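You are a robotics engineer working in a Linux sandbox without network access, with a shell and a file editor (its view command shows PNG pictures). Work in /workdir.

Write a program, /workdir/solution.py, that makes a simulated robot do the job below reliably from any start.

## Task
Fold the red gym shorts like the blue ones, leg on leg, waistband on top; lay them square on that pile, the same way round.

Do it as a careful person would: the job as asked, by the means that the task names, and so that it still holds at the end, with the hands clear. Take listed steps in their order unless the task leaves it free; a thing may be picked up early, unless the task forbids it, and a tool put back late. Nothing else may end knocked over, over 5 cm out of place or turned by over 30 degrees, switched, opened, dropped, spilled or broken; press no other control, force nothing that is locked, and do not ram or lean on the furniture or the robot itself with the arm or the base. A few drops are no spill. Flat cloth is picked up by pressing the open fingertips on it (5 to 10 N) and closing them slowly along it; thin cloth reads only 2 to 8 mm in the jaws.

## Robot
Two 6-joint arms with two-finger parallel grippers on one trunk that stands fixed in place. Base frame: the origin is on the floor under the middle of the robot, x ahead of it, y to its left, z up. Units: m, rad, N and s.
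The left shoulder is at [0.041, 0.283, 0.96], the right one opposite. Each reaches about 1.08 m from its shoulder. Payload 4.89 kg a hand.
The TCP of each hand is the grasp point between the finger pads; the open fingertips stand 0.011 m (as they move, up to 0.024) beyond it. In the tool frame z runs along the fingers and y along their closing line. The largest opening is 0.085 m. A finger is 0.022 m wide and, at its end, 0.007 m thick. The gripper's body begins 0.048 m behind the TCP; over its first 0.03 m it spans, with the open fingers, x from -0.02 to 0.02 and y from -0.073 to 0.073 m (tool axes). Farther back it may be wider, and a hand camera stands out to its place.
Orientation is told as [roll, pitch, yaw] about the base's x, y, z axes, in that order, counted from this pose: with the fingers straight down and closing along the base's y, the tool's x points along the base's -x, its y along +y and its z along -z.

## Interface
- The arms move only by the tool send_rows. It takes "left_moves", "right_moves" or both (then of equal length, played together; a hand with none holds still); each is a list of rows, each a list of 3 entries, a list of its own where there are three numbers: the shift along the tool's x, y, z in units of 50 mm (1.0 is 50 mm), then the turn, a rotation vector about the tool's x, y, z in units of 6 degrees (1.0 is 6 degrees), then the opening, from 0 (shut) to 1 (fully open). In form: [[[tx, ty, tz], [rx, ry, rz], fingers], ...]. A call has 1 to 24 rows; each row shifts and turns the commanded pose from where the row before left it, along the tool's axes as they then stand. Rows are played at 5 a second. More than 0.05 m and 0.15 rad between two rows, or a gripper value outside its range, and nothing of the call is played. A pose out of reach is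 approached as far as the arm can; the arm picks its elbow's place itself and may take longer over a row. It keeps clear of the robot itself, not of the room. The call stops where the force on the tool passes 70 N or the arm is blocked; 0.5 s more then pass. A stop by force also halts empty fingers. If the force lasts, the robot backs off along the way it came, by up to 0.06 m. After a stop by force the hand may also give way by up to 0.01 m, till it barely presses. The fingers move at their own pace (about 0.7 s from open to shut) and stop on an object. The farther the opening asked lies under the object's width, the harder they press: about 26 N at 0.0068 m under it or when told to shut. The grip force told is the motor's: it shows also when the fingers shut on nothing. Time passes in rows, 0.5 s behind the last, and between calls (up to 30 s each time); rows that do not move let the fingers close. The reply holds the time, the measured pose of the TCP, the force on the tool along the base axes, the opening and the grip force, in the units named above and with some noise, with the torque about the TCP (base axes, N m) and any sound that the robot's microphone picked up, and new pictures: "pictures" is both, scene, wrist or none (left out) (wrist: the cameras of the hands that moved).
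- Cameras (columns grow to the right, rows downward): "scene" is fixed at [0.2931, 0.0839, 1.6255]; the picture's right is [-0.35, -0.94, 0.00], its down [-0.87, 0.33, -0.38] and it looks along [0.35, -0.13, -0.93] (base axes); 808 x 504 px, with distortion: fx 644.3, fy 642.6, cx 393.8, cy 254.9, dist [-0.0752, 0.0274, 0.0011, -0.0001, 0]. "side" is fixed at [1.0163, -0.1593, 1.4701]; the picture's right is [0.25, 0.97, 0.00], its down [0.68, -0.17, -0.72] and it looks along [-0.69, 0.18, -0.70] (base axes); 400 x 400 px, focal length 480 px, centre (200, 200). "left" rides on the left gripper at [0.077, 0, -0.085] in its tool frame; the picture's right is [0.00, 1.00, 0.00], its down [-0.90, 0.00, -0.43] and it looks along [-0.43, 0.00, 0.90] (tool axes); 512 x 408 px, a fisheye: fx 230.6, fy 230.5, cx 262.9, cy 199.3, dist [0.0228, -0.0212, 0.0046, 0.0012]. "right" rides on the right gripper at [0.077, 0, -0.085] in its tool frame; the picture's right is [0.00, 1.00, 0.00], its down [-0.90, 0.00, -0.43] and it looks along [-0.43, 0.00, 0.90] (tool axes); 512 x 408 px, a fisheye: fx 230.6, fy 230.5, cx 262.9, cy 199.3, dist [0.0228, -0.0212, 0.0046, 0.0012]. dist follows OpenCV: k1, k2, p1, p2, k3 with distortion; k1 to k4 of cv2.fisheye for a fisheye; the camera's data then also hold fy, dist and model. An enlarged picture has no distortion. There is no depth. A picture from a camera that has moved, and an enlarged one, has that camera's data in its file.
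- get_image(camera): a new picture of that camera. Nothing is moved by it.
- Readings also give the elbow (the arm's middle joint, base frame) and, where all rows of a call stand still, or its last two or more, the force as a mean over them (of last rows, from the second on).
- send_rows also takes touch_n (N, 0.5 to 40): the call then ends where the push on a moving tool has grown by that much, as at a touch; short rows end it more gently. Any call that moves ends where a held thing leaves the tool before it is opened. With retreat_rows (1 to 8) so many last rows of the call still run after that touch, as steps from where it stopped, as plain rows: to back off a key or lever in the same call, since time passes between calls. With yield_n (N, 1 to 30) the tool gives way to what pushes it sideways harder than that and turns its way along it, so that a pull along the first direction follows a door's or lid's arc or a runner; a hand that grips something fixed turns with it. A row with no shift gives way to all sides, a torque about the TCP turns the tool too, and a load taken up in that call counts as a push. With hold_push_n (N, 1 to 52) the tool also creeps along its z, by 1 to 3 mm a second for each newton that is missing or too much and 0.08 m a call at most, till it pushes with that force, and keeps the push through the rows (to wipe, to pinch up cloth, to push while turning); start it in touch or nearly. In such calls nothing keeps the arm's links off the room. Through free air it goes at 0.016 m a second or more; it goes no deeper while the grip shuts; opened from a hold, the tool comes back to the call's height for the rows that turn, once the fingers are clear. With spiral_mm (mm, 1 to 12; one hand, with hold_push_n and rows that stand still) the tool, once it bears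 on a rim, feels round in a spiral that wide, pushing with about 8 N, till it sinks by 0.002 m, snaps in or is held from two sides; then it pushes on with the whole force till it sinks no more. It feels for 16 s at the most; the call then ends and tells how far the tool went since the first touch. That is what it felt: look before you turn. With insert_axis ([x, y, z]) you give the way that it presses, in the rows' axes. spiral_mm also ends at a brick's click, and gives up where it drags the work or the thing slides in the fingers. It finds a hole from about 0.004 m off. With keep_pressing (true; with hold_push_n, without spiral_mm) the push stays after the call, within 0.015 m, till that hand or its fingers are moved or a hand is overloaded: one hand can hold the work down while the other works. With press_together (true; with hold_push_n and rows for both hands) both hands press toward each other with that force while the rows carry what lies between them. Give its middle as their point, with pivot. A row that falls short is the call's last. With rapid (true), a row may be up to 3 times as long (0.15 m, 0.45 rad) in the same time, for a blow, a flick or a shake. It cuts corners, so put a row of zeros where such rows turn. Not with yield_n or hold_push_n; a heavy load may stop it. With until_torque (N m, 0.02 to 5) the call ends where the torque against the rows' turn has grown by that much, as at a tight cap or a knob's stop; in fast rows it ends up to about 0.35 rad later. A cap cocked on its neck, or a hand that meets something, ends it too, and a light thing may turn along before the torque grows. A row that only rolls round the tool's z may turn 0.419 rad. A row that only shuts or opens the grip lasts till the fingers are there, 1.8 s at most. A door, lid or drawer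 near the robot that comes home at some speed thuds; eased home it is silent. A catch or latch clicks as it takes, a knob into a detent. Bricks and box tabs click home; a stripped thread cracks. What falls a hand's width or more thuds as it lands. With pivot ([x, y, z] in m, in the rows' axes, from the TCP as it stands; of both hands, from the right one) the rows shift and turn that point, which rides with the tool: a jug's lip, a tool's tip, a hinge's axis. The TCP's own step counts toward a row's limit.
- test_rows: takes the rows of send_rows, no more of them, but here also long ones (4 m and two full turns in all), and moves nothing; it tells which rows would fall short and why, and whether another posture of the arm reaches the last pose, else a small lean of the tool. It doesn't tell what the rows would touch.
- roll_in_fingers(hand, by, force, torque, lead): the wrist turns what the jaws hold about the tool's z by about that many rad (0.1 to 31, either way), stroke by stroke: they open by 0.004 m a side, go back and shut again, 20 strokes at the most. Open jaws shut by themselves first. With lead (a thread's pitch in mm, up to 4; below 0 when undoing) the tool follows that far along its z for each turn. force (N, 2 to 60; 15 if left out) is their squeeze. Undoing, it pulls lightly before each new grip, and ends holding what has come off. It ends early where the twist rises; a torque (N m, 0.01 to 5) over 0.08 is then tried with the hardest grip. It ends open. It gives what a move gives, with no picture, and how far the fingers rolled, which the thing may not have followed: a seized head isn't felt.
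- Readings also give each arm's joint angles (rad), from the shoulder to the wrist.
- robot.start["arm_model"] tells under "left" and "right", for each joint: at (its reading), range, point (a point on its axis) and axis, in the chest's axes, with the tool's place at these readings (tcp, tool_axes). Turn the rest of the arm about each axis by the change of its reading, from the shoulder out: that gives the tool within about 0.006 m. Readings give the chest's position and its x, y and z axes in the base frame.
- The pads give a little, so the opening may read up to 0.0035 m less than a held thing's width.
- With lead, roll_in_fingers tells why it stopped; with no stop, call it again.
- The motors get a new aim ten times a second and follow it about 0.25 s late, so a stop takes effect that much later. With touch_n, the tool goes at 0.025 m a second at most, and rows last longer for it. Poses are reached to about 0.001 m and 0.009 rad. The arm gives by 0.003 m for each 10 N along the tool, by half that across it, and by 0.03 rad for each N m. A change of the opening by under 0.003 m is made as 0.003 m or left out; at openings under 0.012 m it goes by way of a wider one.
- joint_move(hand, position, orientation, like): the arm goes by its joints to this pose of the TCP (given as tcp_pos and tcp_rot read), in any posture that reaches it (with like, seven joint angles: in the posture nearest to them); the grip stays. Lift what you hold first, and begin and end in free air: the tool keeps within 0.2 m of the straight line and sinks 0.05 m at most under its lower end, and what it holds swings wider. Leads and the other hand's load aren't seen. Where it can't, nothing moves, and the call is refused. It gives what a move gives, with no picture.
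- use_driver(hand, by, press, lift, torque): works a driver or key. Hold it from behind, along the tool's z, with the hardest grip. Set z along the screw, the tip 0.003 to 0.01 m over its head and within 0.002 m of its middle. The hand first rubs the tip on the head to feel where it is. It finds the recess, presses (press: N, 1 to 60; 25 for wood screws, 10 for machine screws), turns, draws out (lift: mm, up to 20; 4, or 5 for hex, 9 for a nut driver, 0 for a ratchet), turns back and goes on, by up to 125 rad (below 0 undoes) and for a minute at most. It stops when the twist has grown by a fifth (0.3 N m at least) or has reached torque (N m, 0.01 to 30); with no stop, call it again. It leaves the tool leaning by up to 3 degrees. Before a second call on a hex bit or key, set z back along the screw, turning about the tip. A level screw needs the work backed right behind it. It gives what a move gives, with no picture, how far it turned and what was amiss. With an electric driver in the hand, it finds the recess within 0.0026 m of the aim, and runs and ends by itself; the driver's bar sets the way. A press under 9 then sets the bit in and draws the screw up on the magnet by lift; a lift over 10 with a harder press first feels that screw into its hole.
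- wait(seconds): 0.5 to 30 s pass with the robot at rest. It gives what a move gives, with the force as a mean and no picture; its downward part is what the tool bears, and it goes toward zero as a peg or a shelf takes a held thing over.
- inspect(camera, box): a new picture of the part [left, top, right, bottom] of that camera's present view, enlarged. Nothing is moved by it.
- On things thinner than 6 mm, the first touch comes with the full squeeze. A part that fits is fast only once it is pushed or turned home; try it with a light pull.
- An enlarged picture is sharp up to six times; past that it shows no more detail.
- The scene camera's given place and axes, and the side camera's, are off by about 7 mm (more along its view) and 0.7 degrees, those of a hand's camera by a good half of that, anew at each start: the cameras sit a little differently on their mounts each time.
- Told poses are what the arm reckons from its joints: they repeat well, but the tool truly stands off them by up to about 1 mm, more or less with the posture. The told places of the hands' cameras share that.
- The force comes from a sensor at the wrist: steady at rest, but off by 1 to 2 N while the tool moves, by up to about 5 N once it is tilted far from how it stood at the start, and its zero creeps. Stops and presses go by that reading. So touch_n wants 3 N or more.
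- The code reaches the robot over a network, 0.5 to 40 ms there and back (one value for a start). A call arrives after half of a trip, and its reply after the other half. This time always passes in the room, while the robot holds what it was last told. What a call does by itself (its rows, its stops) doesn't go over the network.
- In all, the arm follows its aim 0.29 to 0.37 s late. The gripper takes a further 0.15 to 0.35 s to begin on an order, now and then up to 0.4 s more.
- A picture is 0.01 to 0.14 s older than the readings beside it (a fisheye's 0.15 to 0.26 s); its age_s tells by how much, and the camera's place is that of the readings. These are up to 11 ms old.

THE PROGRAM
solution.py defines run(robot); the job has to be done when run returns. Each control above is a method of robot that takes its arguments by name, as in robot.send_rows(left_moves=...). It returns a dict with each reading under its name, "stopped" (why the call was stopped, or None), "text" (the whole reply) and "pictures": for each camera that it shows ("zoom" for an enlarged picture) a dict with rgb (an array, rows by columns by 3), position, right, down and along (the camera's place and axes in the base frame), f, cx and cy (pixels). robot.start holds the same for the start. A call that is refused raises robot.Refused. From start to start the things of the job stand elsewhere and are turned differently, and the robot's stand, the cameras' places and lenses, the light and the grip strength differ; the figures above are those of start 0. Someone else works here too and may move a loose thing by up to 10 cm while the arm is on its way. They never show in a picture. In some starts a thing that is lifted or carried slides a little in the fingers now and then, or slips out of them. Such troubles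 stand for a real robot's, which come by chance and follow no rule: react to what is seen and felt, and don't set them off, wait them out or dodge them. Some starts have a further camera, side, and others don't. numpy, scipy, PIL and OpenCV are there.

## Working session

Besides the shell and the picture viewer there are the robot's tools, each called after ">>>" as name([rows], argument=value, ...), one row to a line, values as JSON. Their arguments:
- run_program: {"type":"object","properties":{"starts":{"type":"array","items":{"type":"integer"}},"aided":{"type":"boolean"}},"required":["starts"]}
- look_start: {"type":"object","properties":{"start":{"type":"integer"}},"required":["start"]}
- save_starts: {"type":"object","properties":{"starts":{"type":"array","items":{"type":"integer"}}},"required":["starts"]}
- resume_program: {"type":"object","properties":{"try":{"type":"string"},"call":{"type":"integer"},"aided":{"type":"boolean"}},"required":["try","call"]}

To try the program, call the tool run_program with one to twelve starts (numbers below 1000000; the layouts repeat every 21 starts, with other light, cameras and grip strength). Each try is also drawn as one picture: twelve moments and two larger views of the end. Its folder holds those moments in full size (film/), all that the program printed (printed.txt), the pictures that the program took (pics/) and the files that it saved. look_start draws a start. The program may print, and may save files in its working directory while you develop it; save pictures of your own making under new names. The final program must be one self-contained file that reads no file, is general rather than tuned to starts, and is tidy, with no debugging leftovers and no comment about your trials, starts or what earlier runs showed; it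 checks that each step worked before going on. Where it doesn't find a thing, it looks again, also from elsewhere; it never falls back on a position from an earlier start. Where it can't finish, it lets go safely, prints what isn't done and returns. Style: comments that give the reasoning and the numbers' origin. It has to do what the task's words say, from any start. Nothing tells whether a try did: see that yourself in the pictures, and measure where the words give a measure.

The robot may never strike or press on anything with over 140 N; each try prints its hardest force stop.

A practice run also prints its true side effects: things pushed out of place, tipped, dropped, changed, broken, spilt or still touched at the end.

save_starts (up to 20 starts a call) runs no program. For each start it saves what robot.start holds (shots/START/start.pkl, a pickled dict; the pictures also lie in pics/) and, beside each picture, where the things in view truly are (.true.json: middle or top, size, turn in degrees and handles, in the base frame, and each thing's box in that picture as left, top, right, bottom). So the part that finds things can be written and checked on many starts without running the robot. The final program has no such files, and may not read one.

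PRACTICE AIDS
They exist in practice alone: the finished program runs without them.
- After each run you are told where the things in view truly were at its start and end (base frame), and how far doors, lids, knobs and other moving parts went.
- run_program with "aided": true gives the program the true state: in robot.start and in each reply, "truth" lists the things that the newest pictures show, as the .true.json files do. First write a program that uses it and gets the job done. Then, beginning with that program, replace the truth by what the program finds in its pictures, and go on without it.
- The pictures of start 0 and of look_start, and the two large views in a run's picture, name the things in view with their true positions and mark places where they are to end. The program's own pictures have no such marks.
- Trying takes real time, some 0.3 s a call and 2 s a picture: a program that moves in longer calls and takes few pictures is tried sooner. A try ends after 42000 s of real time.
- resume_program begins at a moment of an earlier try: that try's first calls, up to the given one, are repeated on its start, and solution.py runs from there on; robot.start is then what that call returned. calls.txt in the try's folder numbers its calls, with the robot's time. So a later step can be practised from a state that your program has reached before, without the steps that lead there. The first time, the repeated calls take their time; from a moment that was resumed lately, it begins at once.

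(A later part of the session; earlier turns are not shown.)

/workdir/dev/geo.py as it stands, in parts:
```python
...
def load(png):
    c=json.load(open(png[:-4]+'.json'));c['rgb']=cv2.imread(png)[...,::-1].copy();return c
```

View /workdir/pics/a.png

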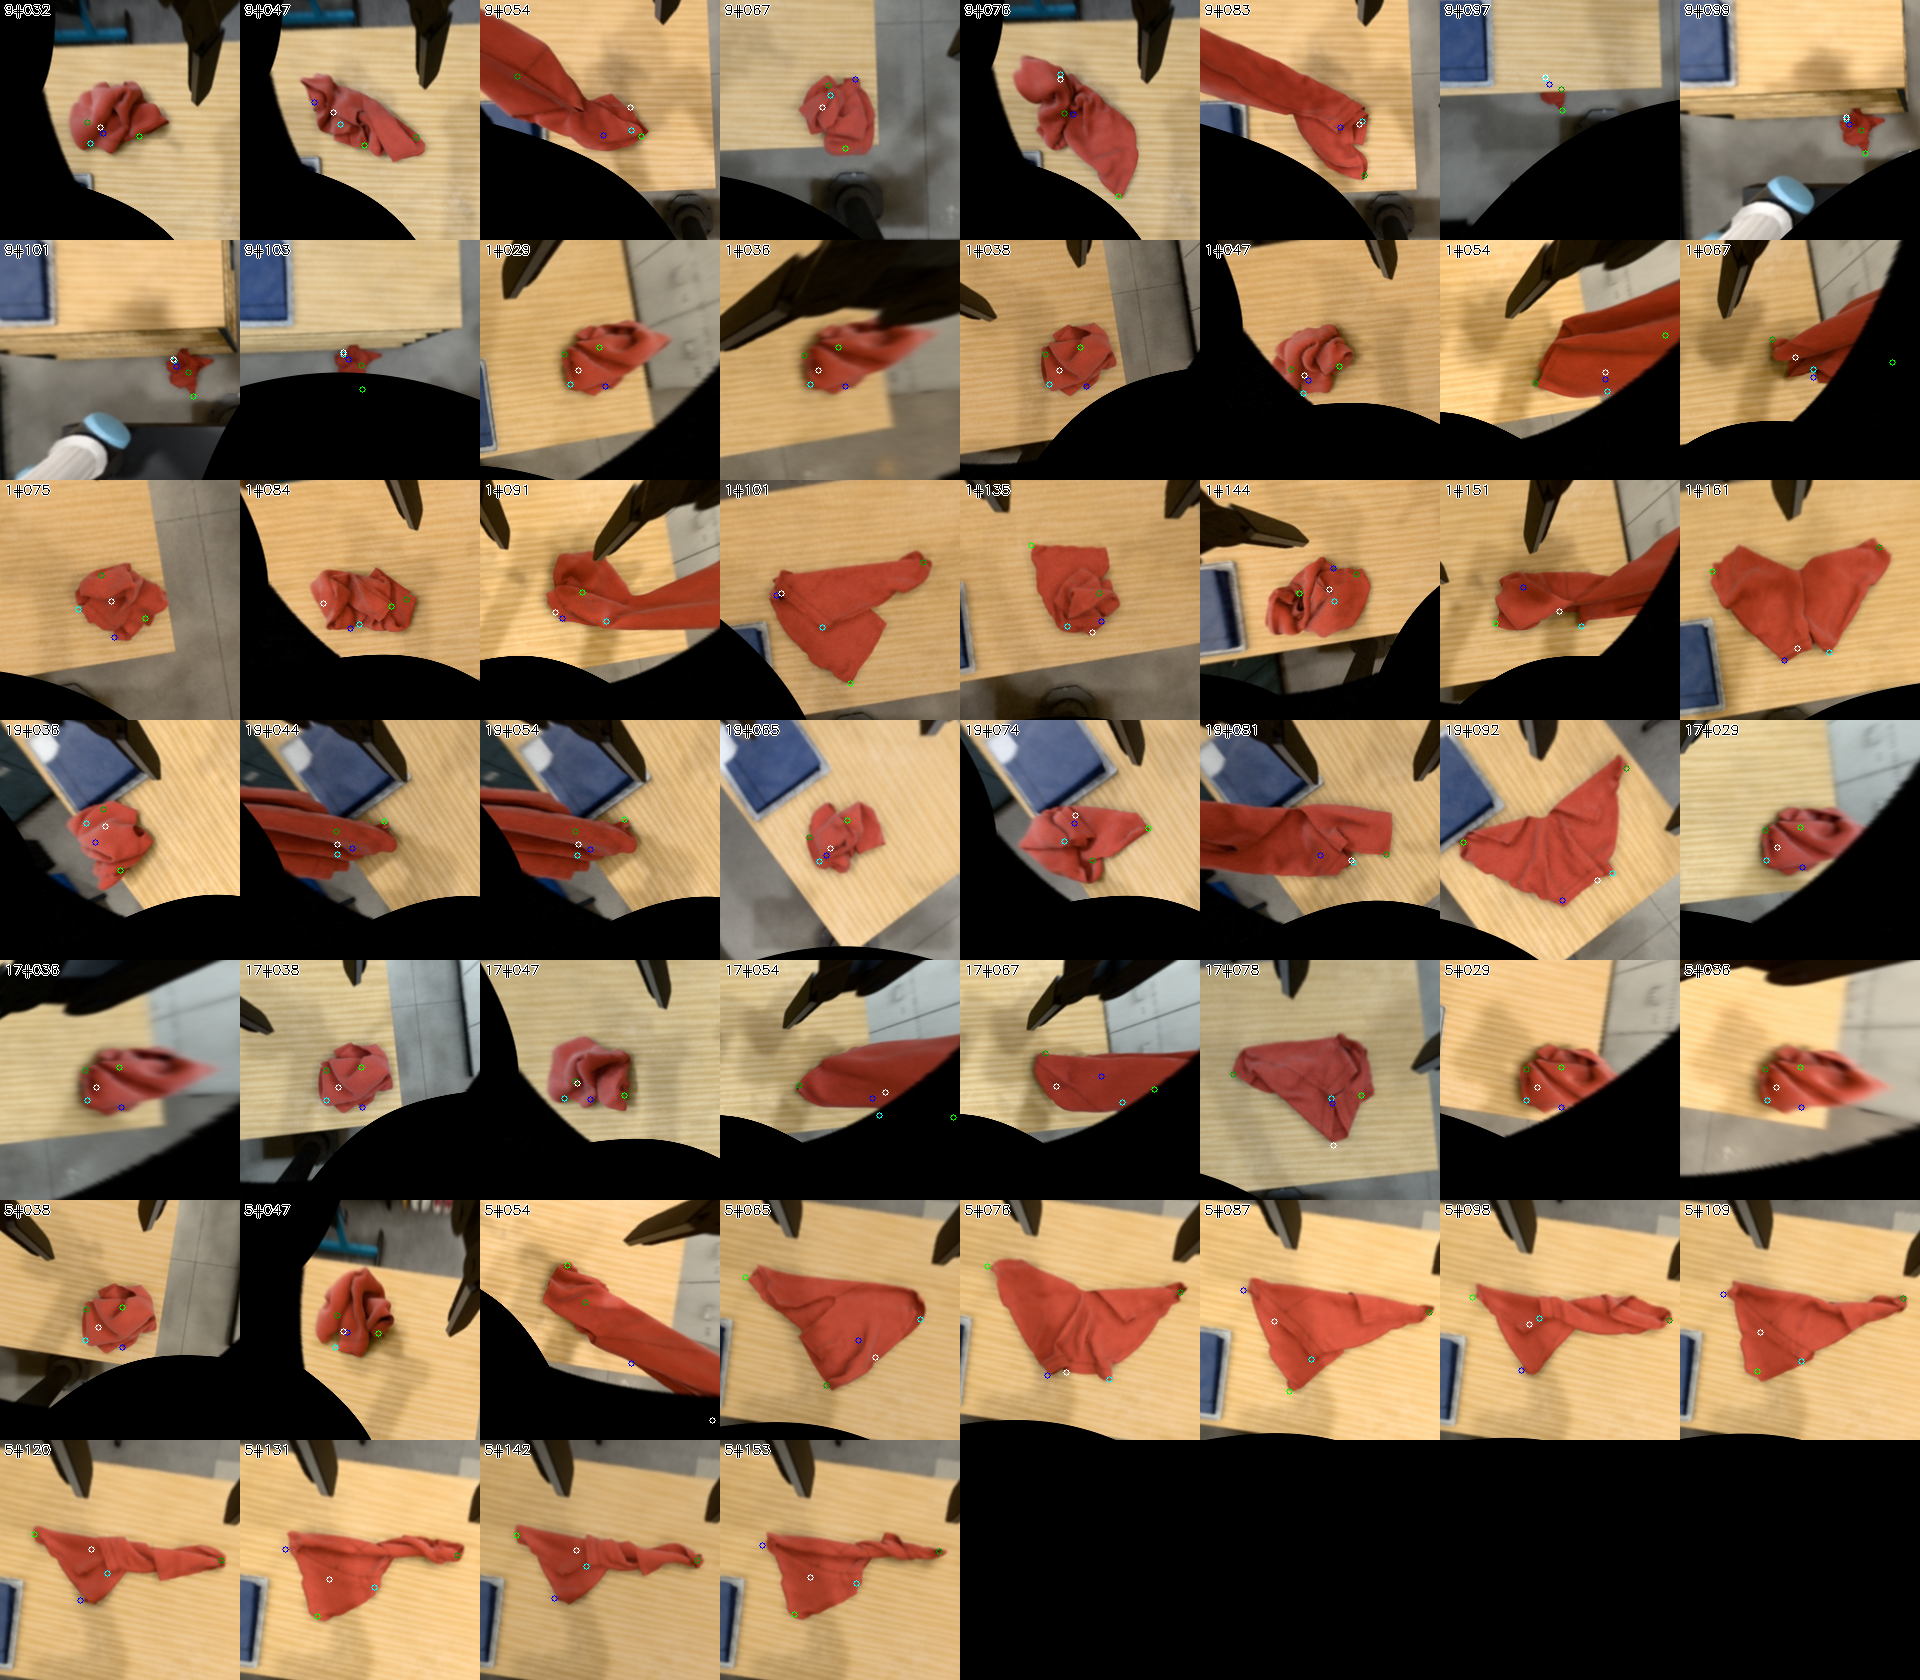

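```bash
cd /workdir && python dev/sheet.py pics/a.png 240 0.4 8 $(for s in 0 1 2 7 8 10 13 14 17 19; do echo "17:$s:spread>look"; done)
```

```text
(no output)
```

View /workdir/pics/a.png

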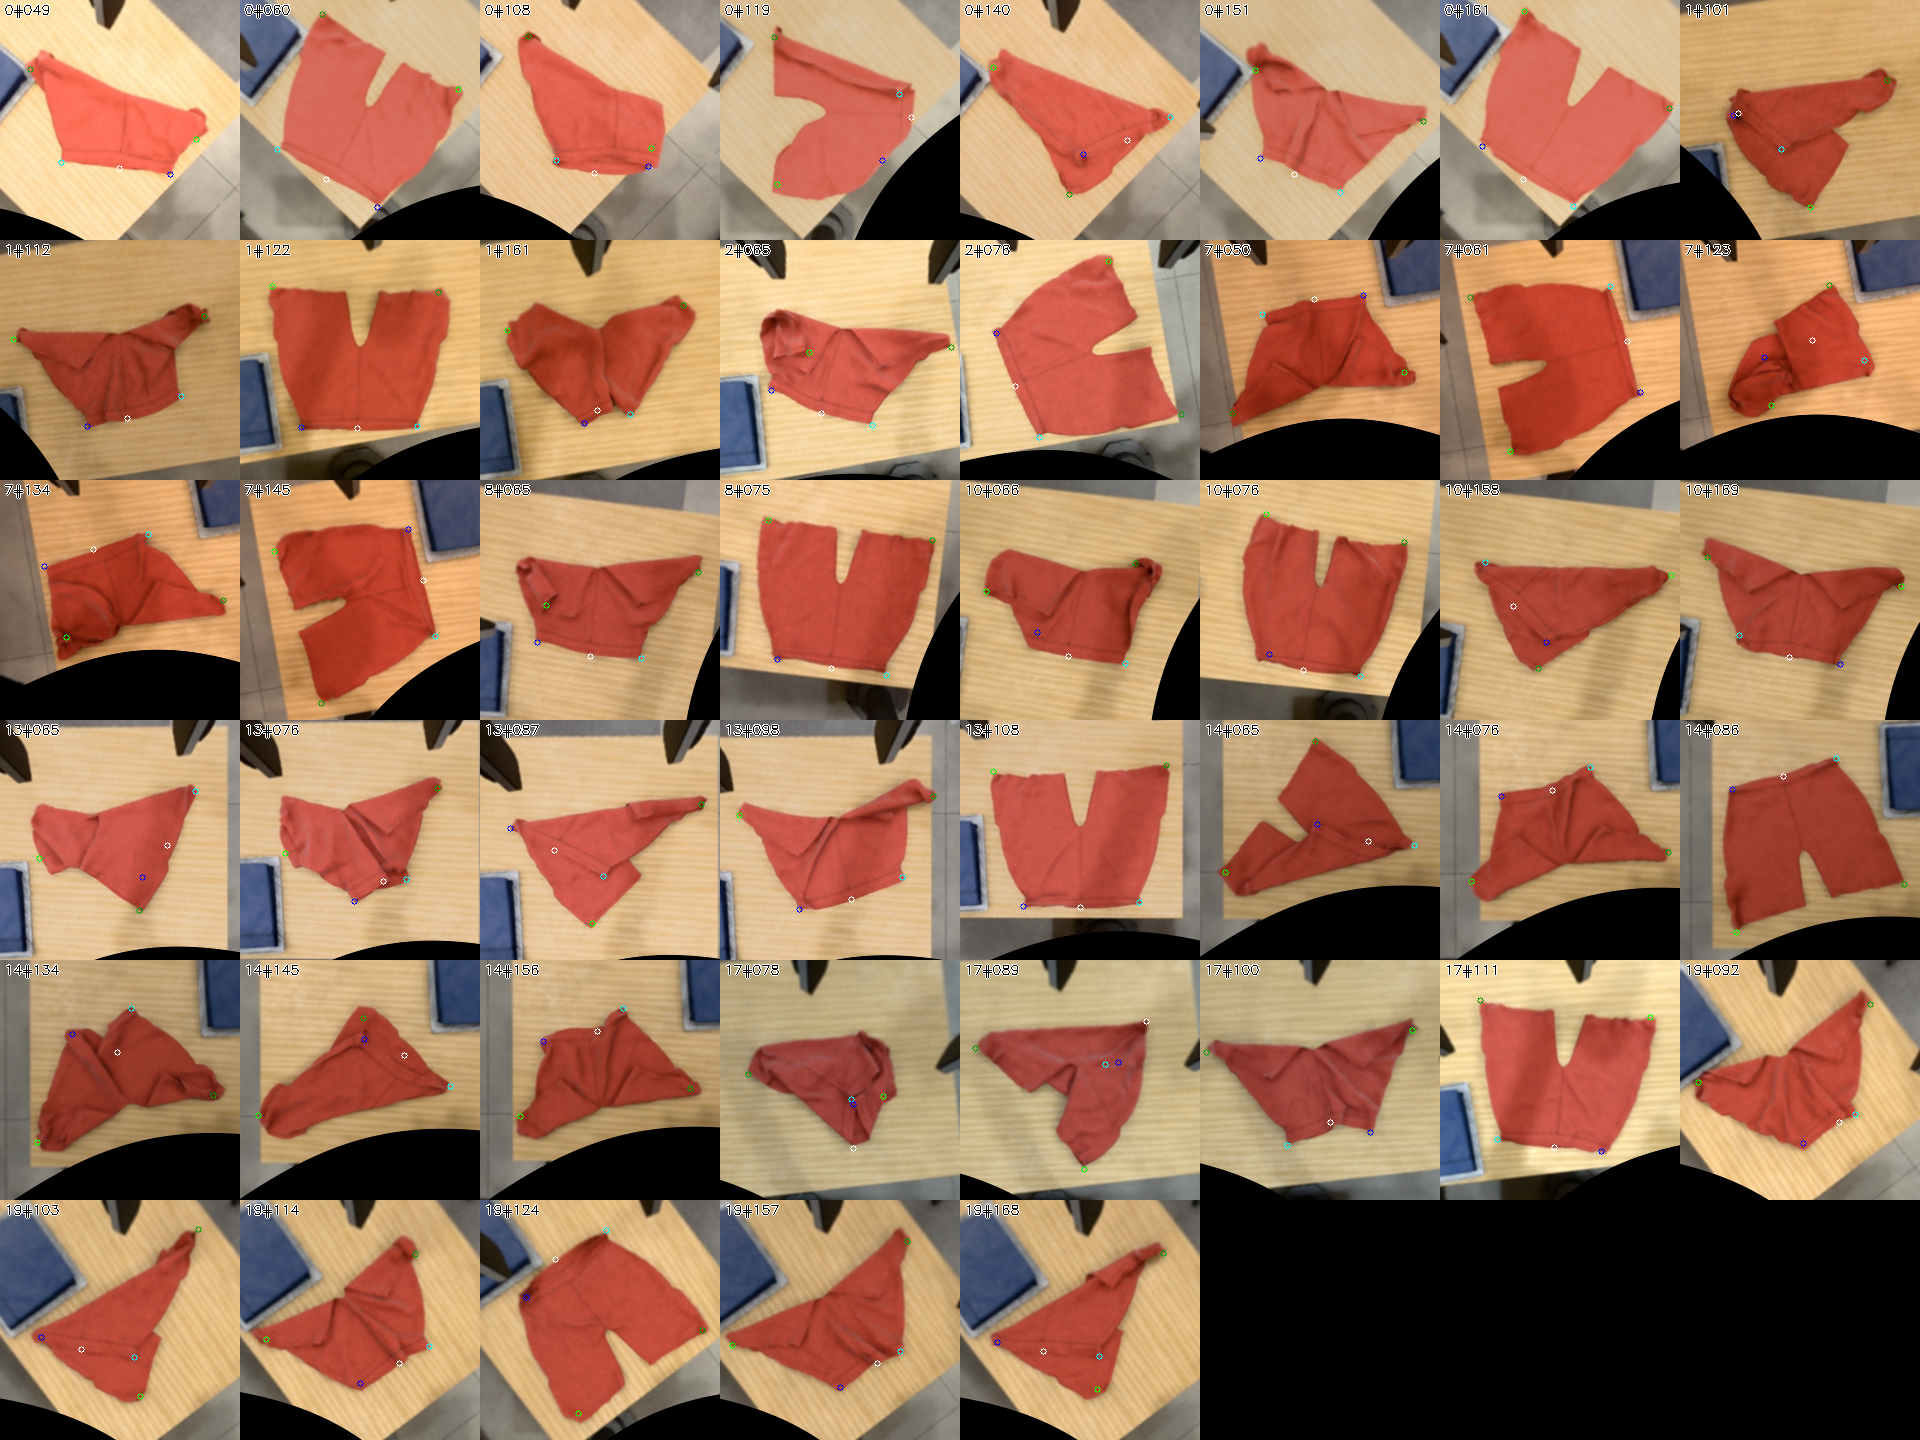

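```bash
cd /workdir && ls runs/017_start13/film runs/017_start13/pics | head -40; grep TRUE runs/017_start13/log.txt | tail -1; python - <<'E'
import pickle,cv2,numpy as np,glob
ims=[]
for s,n in ((13,146),(17,132),(13,137),(17,120)):
    d=pickle.load(open(f'runs/017_start{s}/my/{n}.pkl','rb'));print([t for t in d['truth']])
    ims.append(cv2.resize(list(d['pictures'].values())[0]['rgb'][...,::-1],None,fx=1.7,fy=1.7,interpolation=cv2.INTER_CUBIC))
cv2.imwrite('pics/a.png',np.vstack([np.hstack(ims[:2]),np.hstack(ims[2:])]))
E
```

```text
runs/017_start13/film:
00_0s.png
01_19s.png
02_40s.png
03_78s.png
04_99s.png
05_124s.png
06_151s.png
07_181s.png
08_216s.png
09_274s.png
10_326s.png
11_380s.png

runs/017_start13/pics:
000_left.json
000_left.png
000_right.json
000_right.png
000_scene.json
000_scene.png
000_side.json
000_side.png
002_left.json
002_left.png
003_right.json
003_right.png
011_left.json
011_left.png
014_left.json
014_left.png
016_left.json
016_left.png
019_left.json
019_left.png
021_right.json
021_right.png
024_right.json
024_right.png
026_right.json
    TRUE [[0.543, 0.639, 0.788], [0.539, 0.605, 0.79], [0.457, 0.537, 0.827], [0.45, 0.584, 0.788]] [0.433, 0.397, 0.786] 0.31 0.827
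[{'name': 'red gym shorts', 'centre': [0.594, 0.499, 0.797], 'corners': [[0.697, 0.652, 0.808], [0.45, 0.584, 0.788], [0.431, 0.388, 0.8], [0.72, 0.364, 0.784]], 'top_z': 0.827, 'own_corners': [[0.543, 0.639, 0.788], [0.539, 0.605, 0.79], [0.457, 0.537, 0.827], [0.45, 0.584, 0.788]], 'lies_open': 0.31, 'neck': [0.433, 0.397, 0.786]}, {'name': 'folded blue shorts', 'centre': [0.585, 0.519, 0.778], 'size': [0.317, 0.278, 0.016], 'yaw': 94.0, 'tilt': 0, 'foot_top_z': [0.77, 0.786]}, {'name': 'folded blue shorts', 'centre': [0.594, 0.52, 0.762], 'size': [0.317, 0.278, 0.016], 'yaw': 92.0, 'tilt': 0, 'foot_top_z': [0.751, 0.772]}, {'name': 'linen tray', 'centre': [0.582, 0.515, 0.756], 'size': [0.35, 0.32, 0.012], 'yaw': 93.0, 'tilt': 0, 'foot_top_z': [0.75, 0.762]}]
[{'name': 'red gym shorts', 'centre': [0.58, 0.5, 0.797], 'corners': [[0.72, 0.381, 0.805], [0.661, 0.688, 0.802], [0.494, 0.682, 0.786], [0.452, 0.34, 0.8]], 'top_z': 0.826, 'own_corners': [[0.524, 0.59, 0.796], [0.494, 0.682, 0.786], [0.417, 0.559, 0.773], [0.435, 0.479, 0.818]], 'lies_open': 0.33, 'neck': [0.444, 0.363, 0.784]}, {'name': 'folded blue shorts', 'centre': [0.569, 0.524, 0.778], 'size': [0.317, 0.278, 0.016], 'yaw': 101.0, 'tilt': 0, 'foot_top_z': [0.77, 0.786]}, {'name': 'folded blue shorts', 'centre': [0.578, 0.526, 0.762], 'size': [0.317, 0.278, 0.016], 'yaw': 99.0, 'tilt': 0, 'foot_top_z': [0.751, 0.772]}, {'name': 'linen tray', 'centre': [0.567, 0.52, 0.756], 'size': [0.35, 0.32, 0.012], 'yaw': 100.0, 'tilt': 0, 'foot_top_z': [0.75, 0.762]}]
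[{'name': 'red gym shorts', 'centre': [0.693, 0.152, 0.757], 'corners': [[0.924, 0.075, 0.752], [0.918, 0.328, 0.753], [0.481, 0.226, 0.758], [0.453, 0.037, 0.763]], 'top_z': 0.792, 'own_corners': [[0.92, 0.319, 0.761], [0.927, 0.278, 0.769], [0.485, 0.193, 0.792], [0.481, 0.226, 0.758]], 'lies_open': 0.49, 'neck': [0.453, 0.041, 0.754]}]
[{'name': 'red gym shorts', 'centre': [0.739, -0.047, 0.757], 'corners': [[0.968, 0.129, 0.763], [0.519, 0.035, 0.753], [0.498, -0.163, 0.763], [0.958, -0.164, 0.762]], 'top_z': 0.781, 'own_corners': [[0.976, 0.066, 0.758], [0.968, 0.129, 0.763], [0.519, 0.035, 0.753], [0.53, -0.011, 0.777]], 'lies_open': 0.51, 'neck': [0.499, -0.157, 0.754]}]
```

View /workdir/pics/a.png

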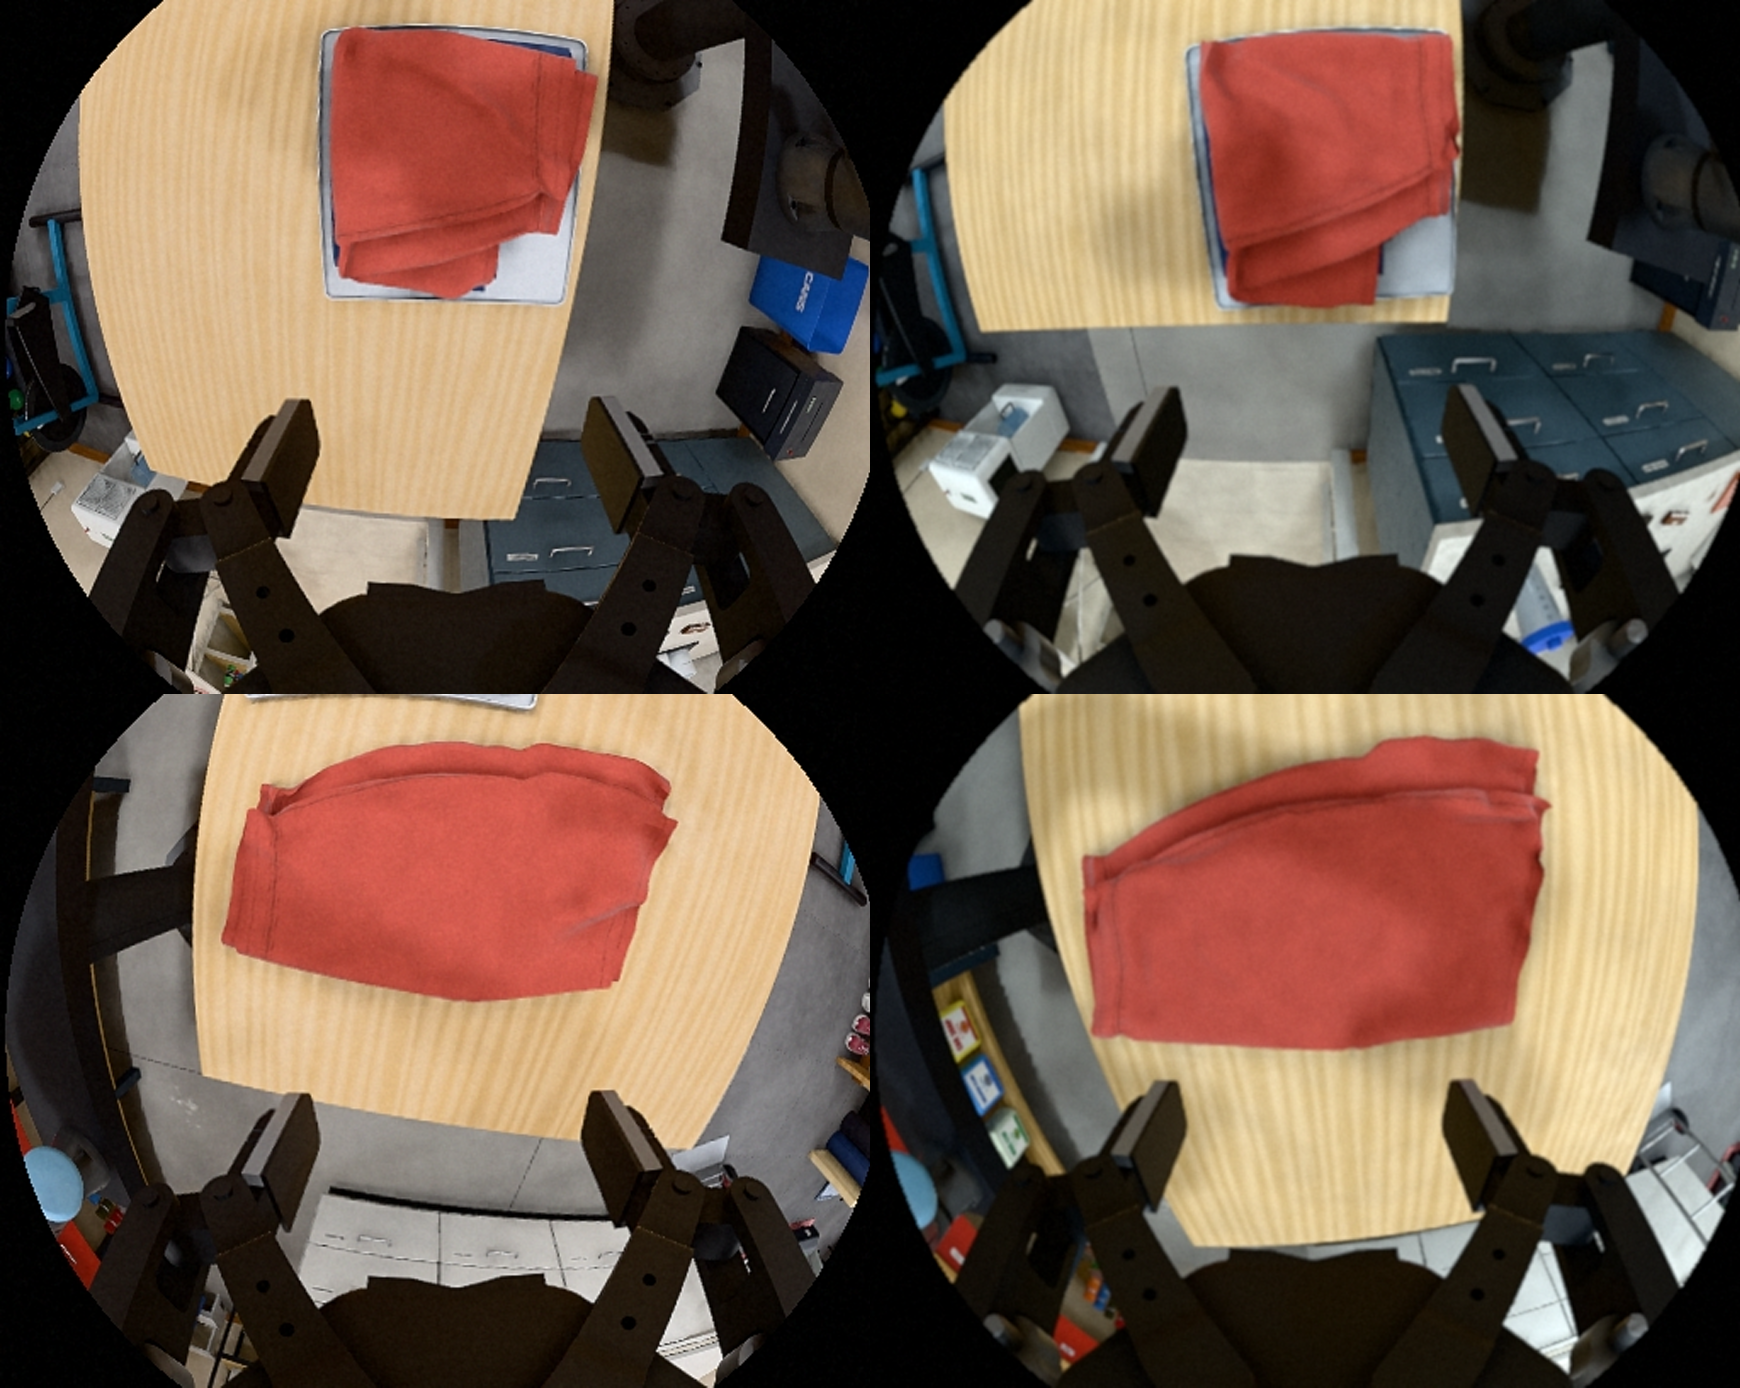

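View /workdir/runs/017_start17/film.png

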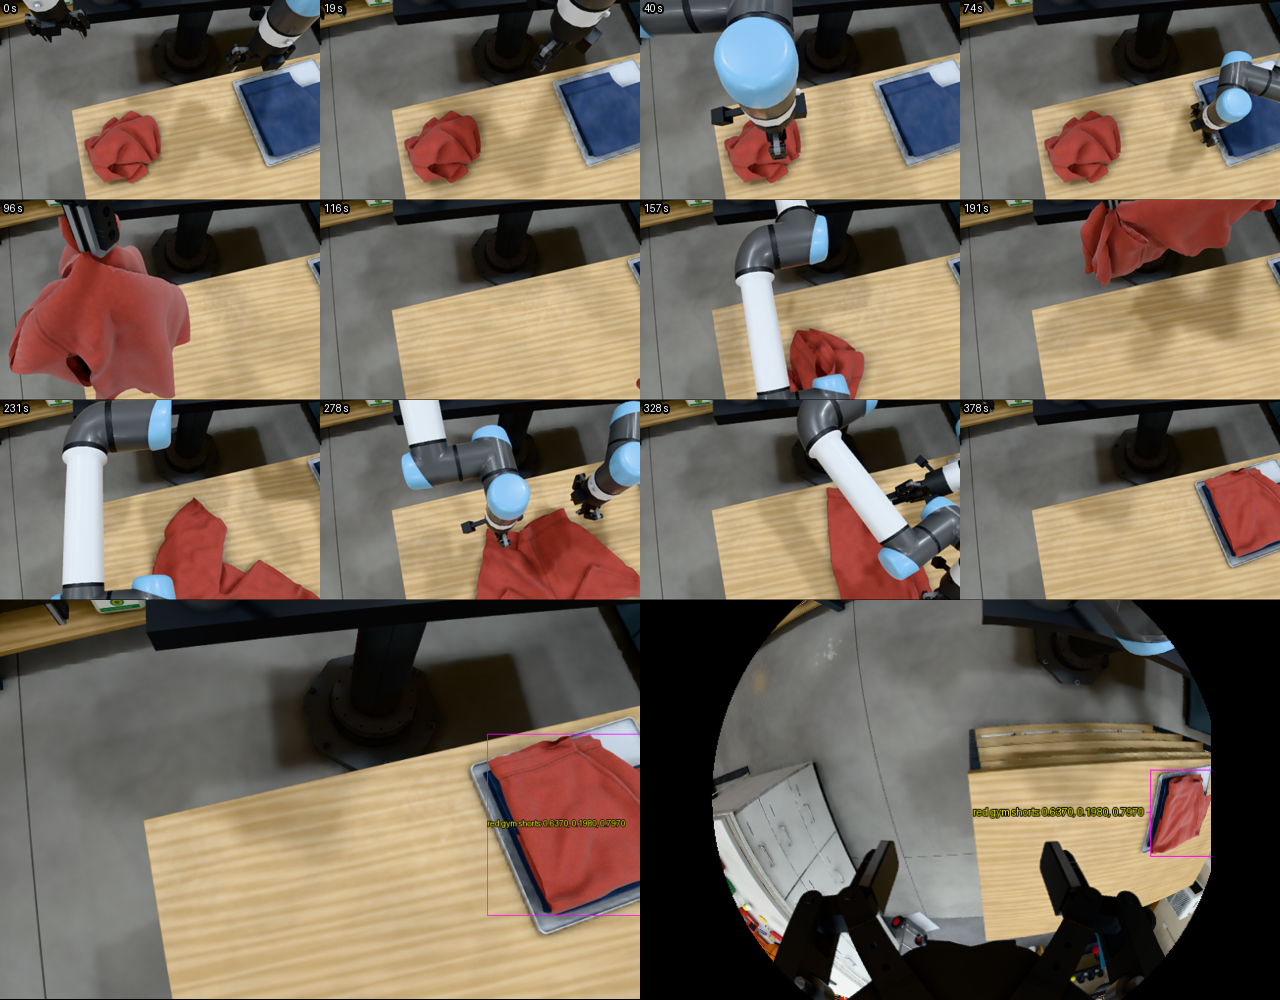

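```bash
cd /workdir && ls && ls src dev runs | head -150 && wc -l src/*.py && cat build.sh
```

```text
build.sh
buildr.sh
dev
pics
runs
shots
solution.py
src
src_v1
start0
dev:
all.sh
band.py
e1.py
e2.py
e3.py
e4.py
e5.py
e6.py
ev.sh
fake.py
feas.py
fitsheet.py
geo.py
lg.sh
lib0.py
maps.pkl
maps.py
mont.py
plans.py
rec.py
res.py
sheet.py
t1.py
t2.py
try.py
x1.py
x2.py
x3.py
x4.py

runs:
003_start1
004_start16
006_start16
006_start37
006_start58
006_start79
007_start0
007_start1
007_start11
007_start14
007_start17
007_start19
007_start2
007_start20
007_start5
007_start7
007_start8
007_start9
008_start0
008_start1
008_start11
008_start14
008_start16
008_start19
008_start2
008_start3
008_start5
008_start7
008_start8
008_start9
009_start0
009_start10
009_start11
009_start13
009_start14
009_start15
009_start16
009_start18
009_start3
009_start6
009_start7
009_start8
010_start10
011_start11
012_start10
013_start10
014_start10
015_start10
016_start10
017_start0
017_start1
017_start10
017_start13
017_start14
017_start17
017_start19
017_start2
017_start5
017_start7
017_start8
017_start9

src:
a_base.py
b2_pattern.py
b_bench.py
c_open.py
  405 src/a_base.py
   80 src/b2_pattern.py
  379 src/b_bench.py
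  558 src/c_open.py
 1422 total
#!/bin/sh
cat src/a_base.py src/b2_pattern.py src/b_bench.py src/c_open.py dev/rec.py dev/$1.py > solution.py
```

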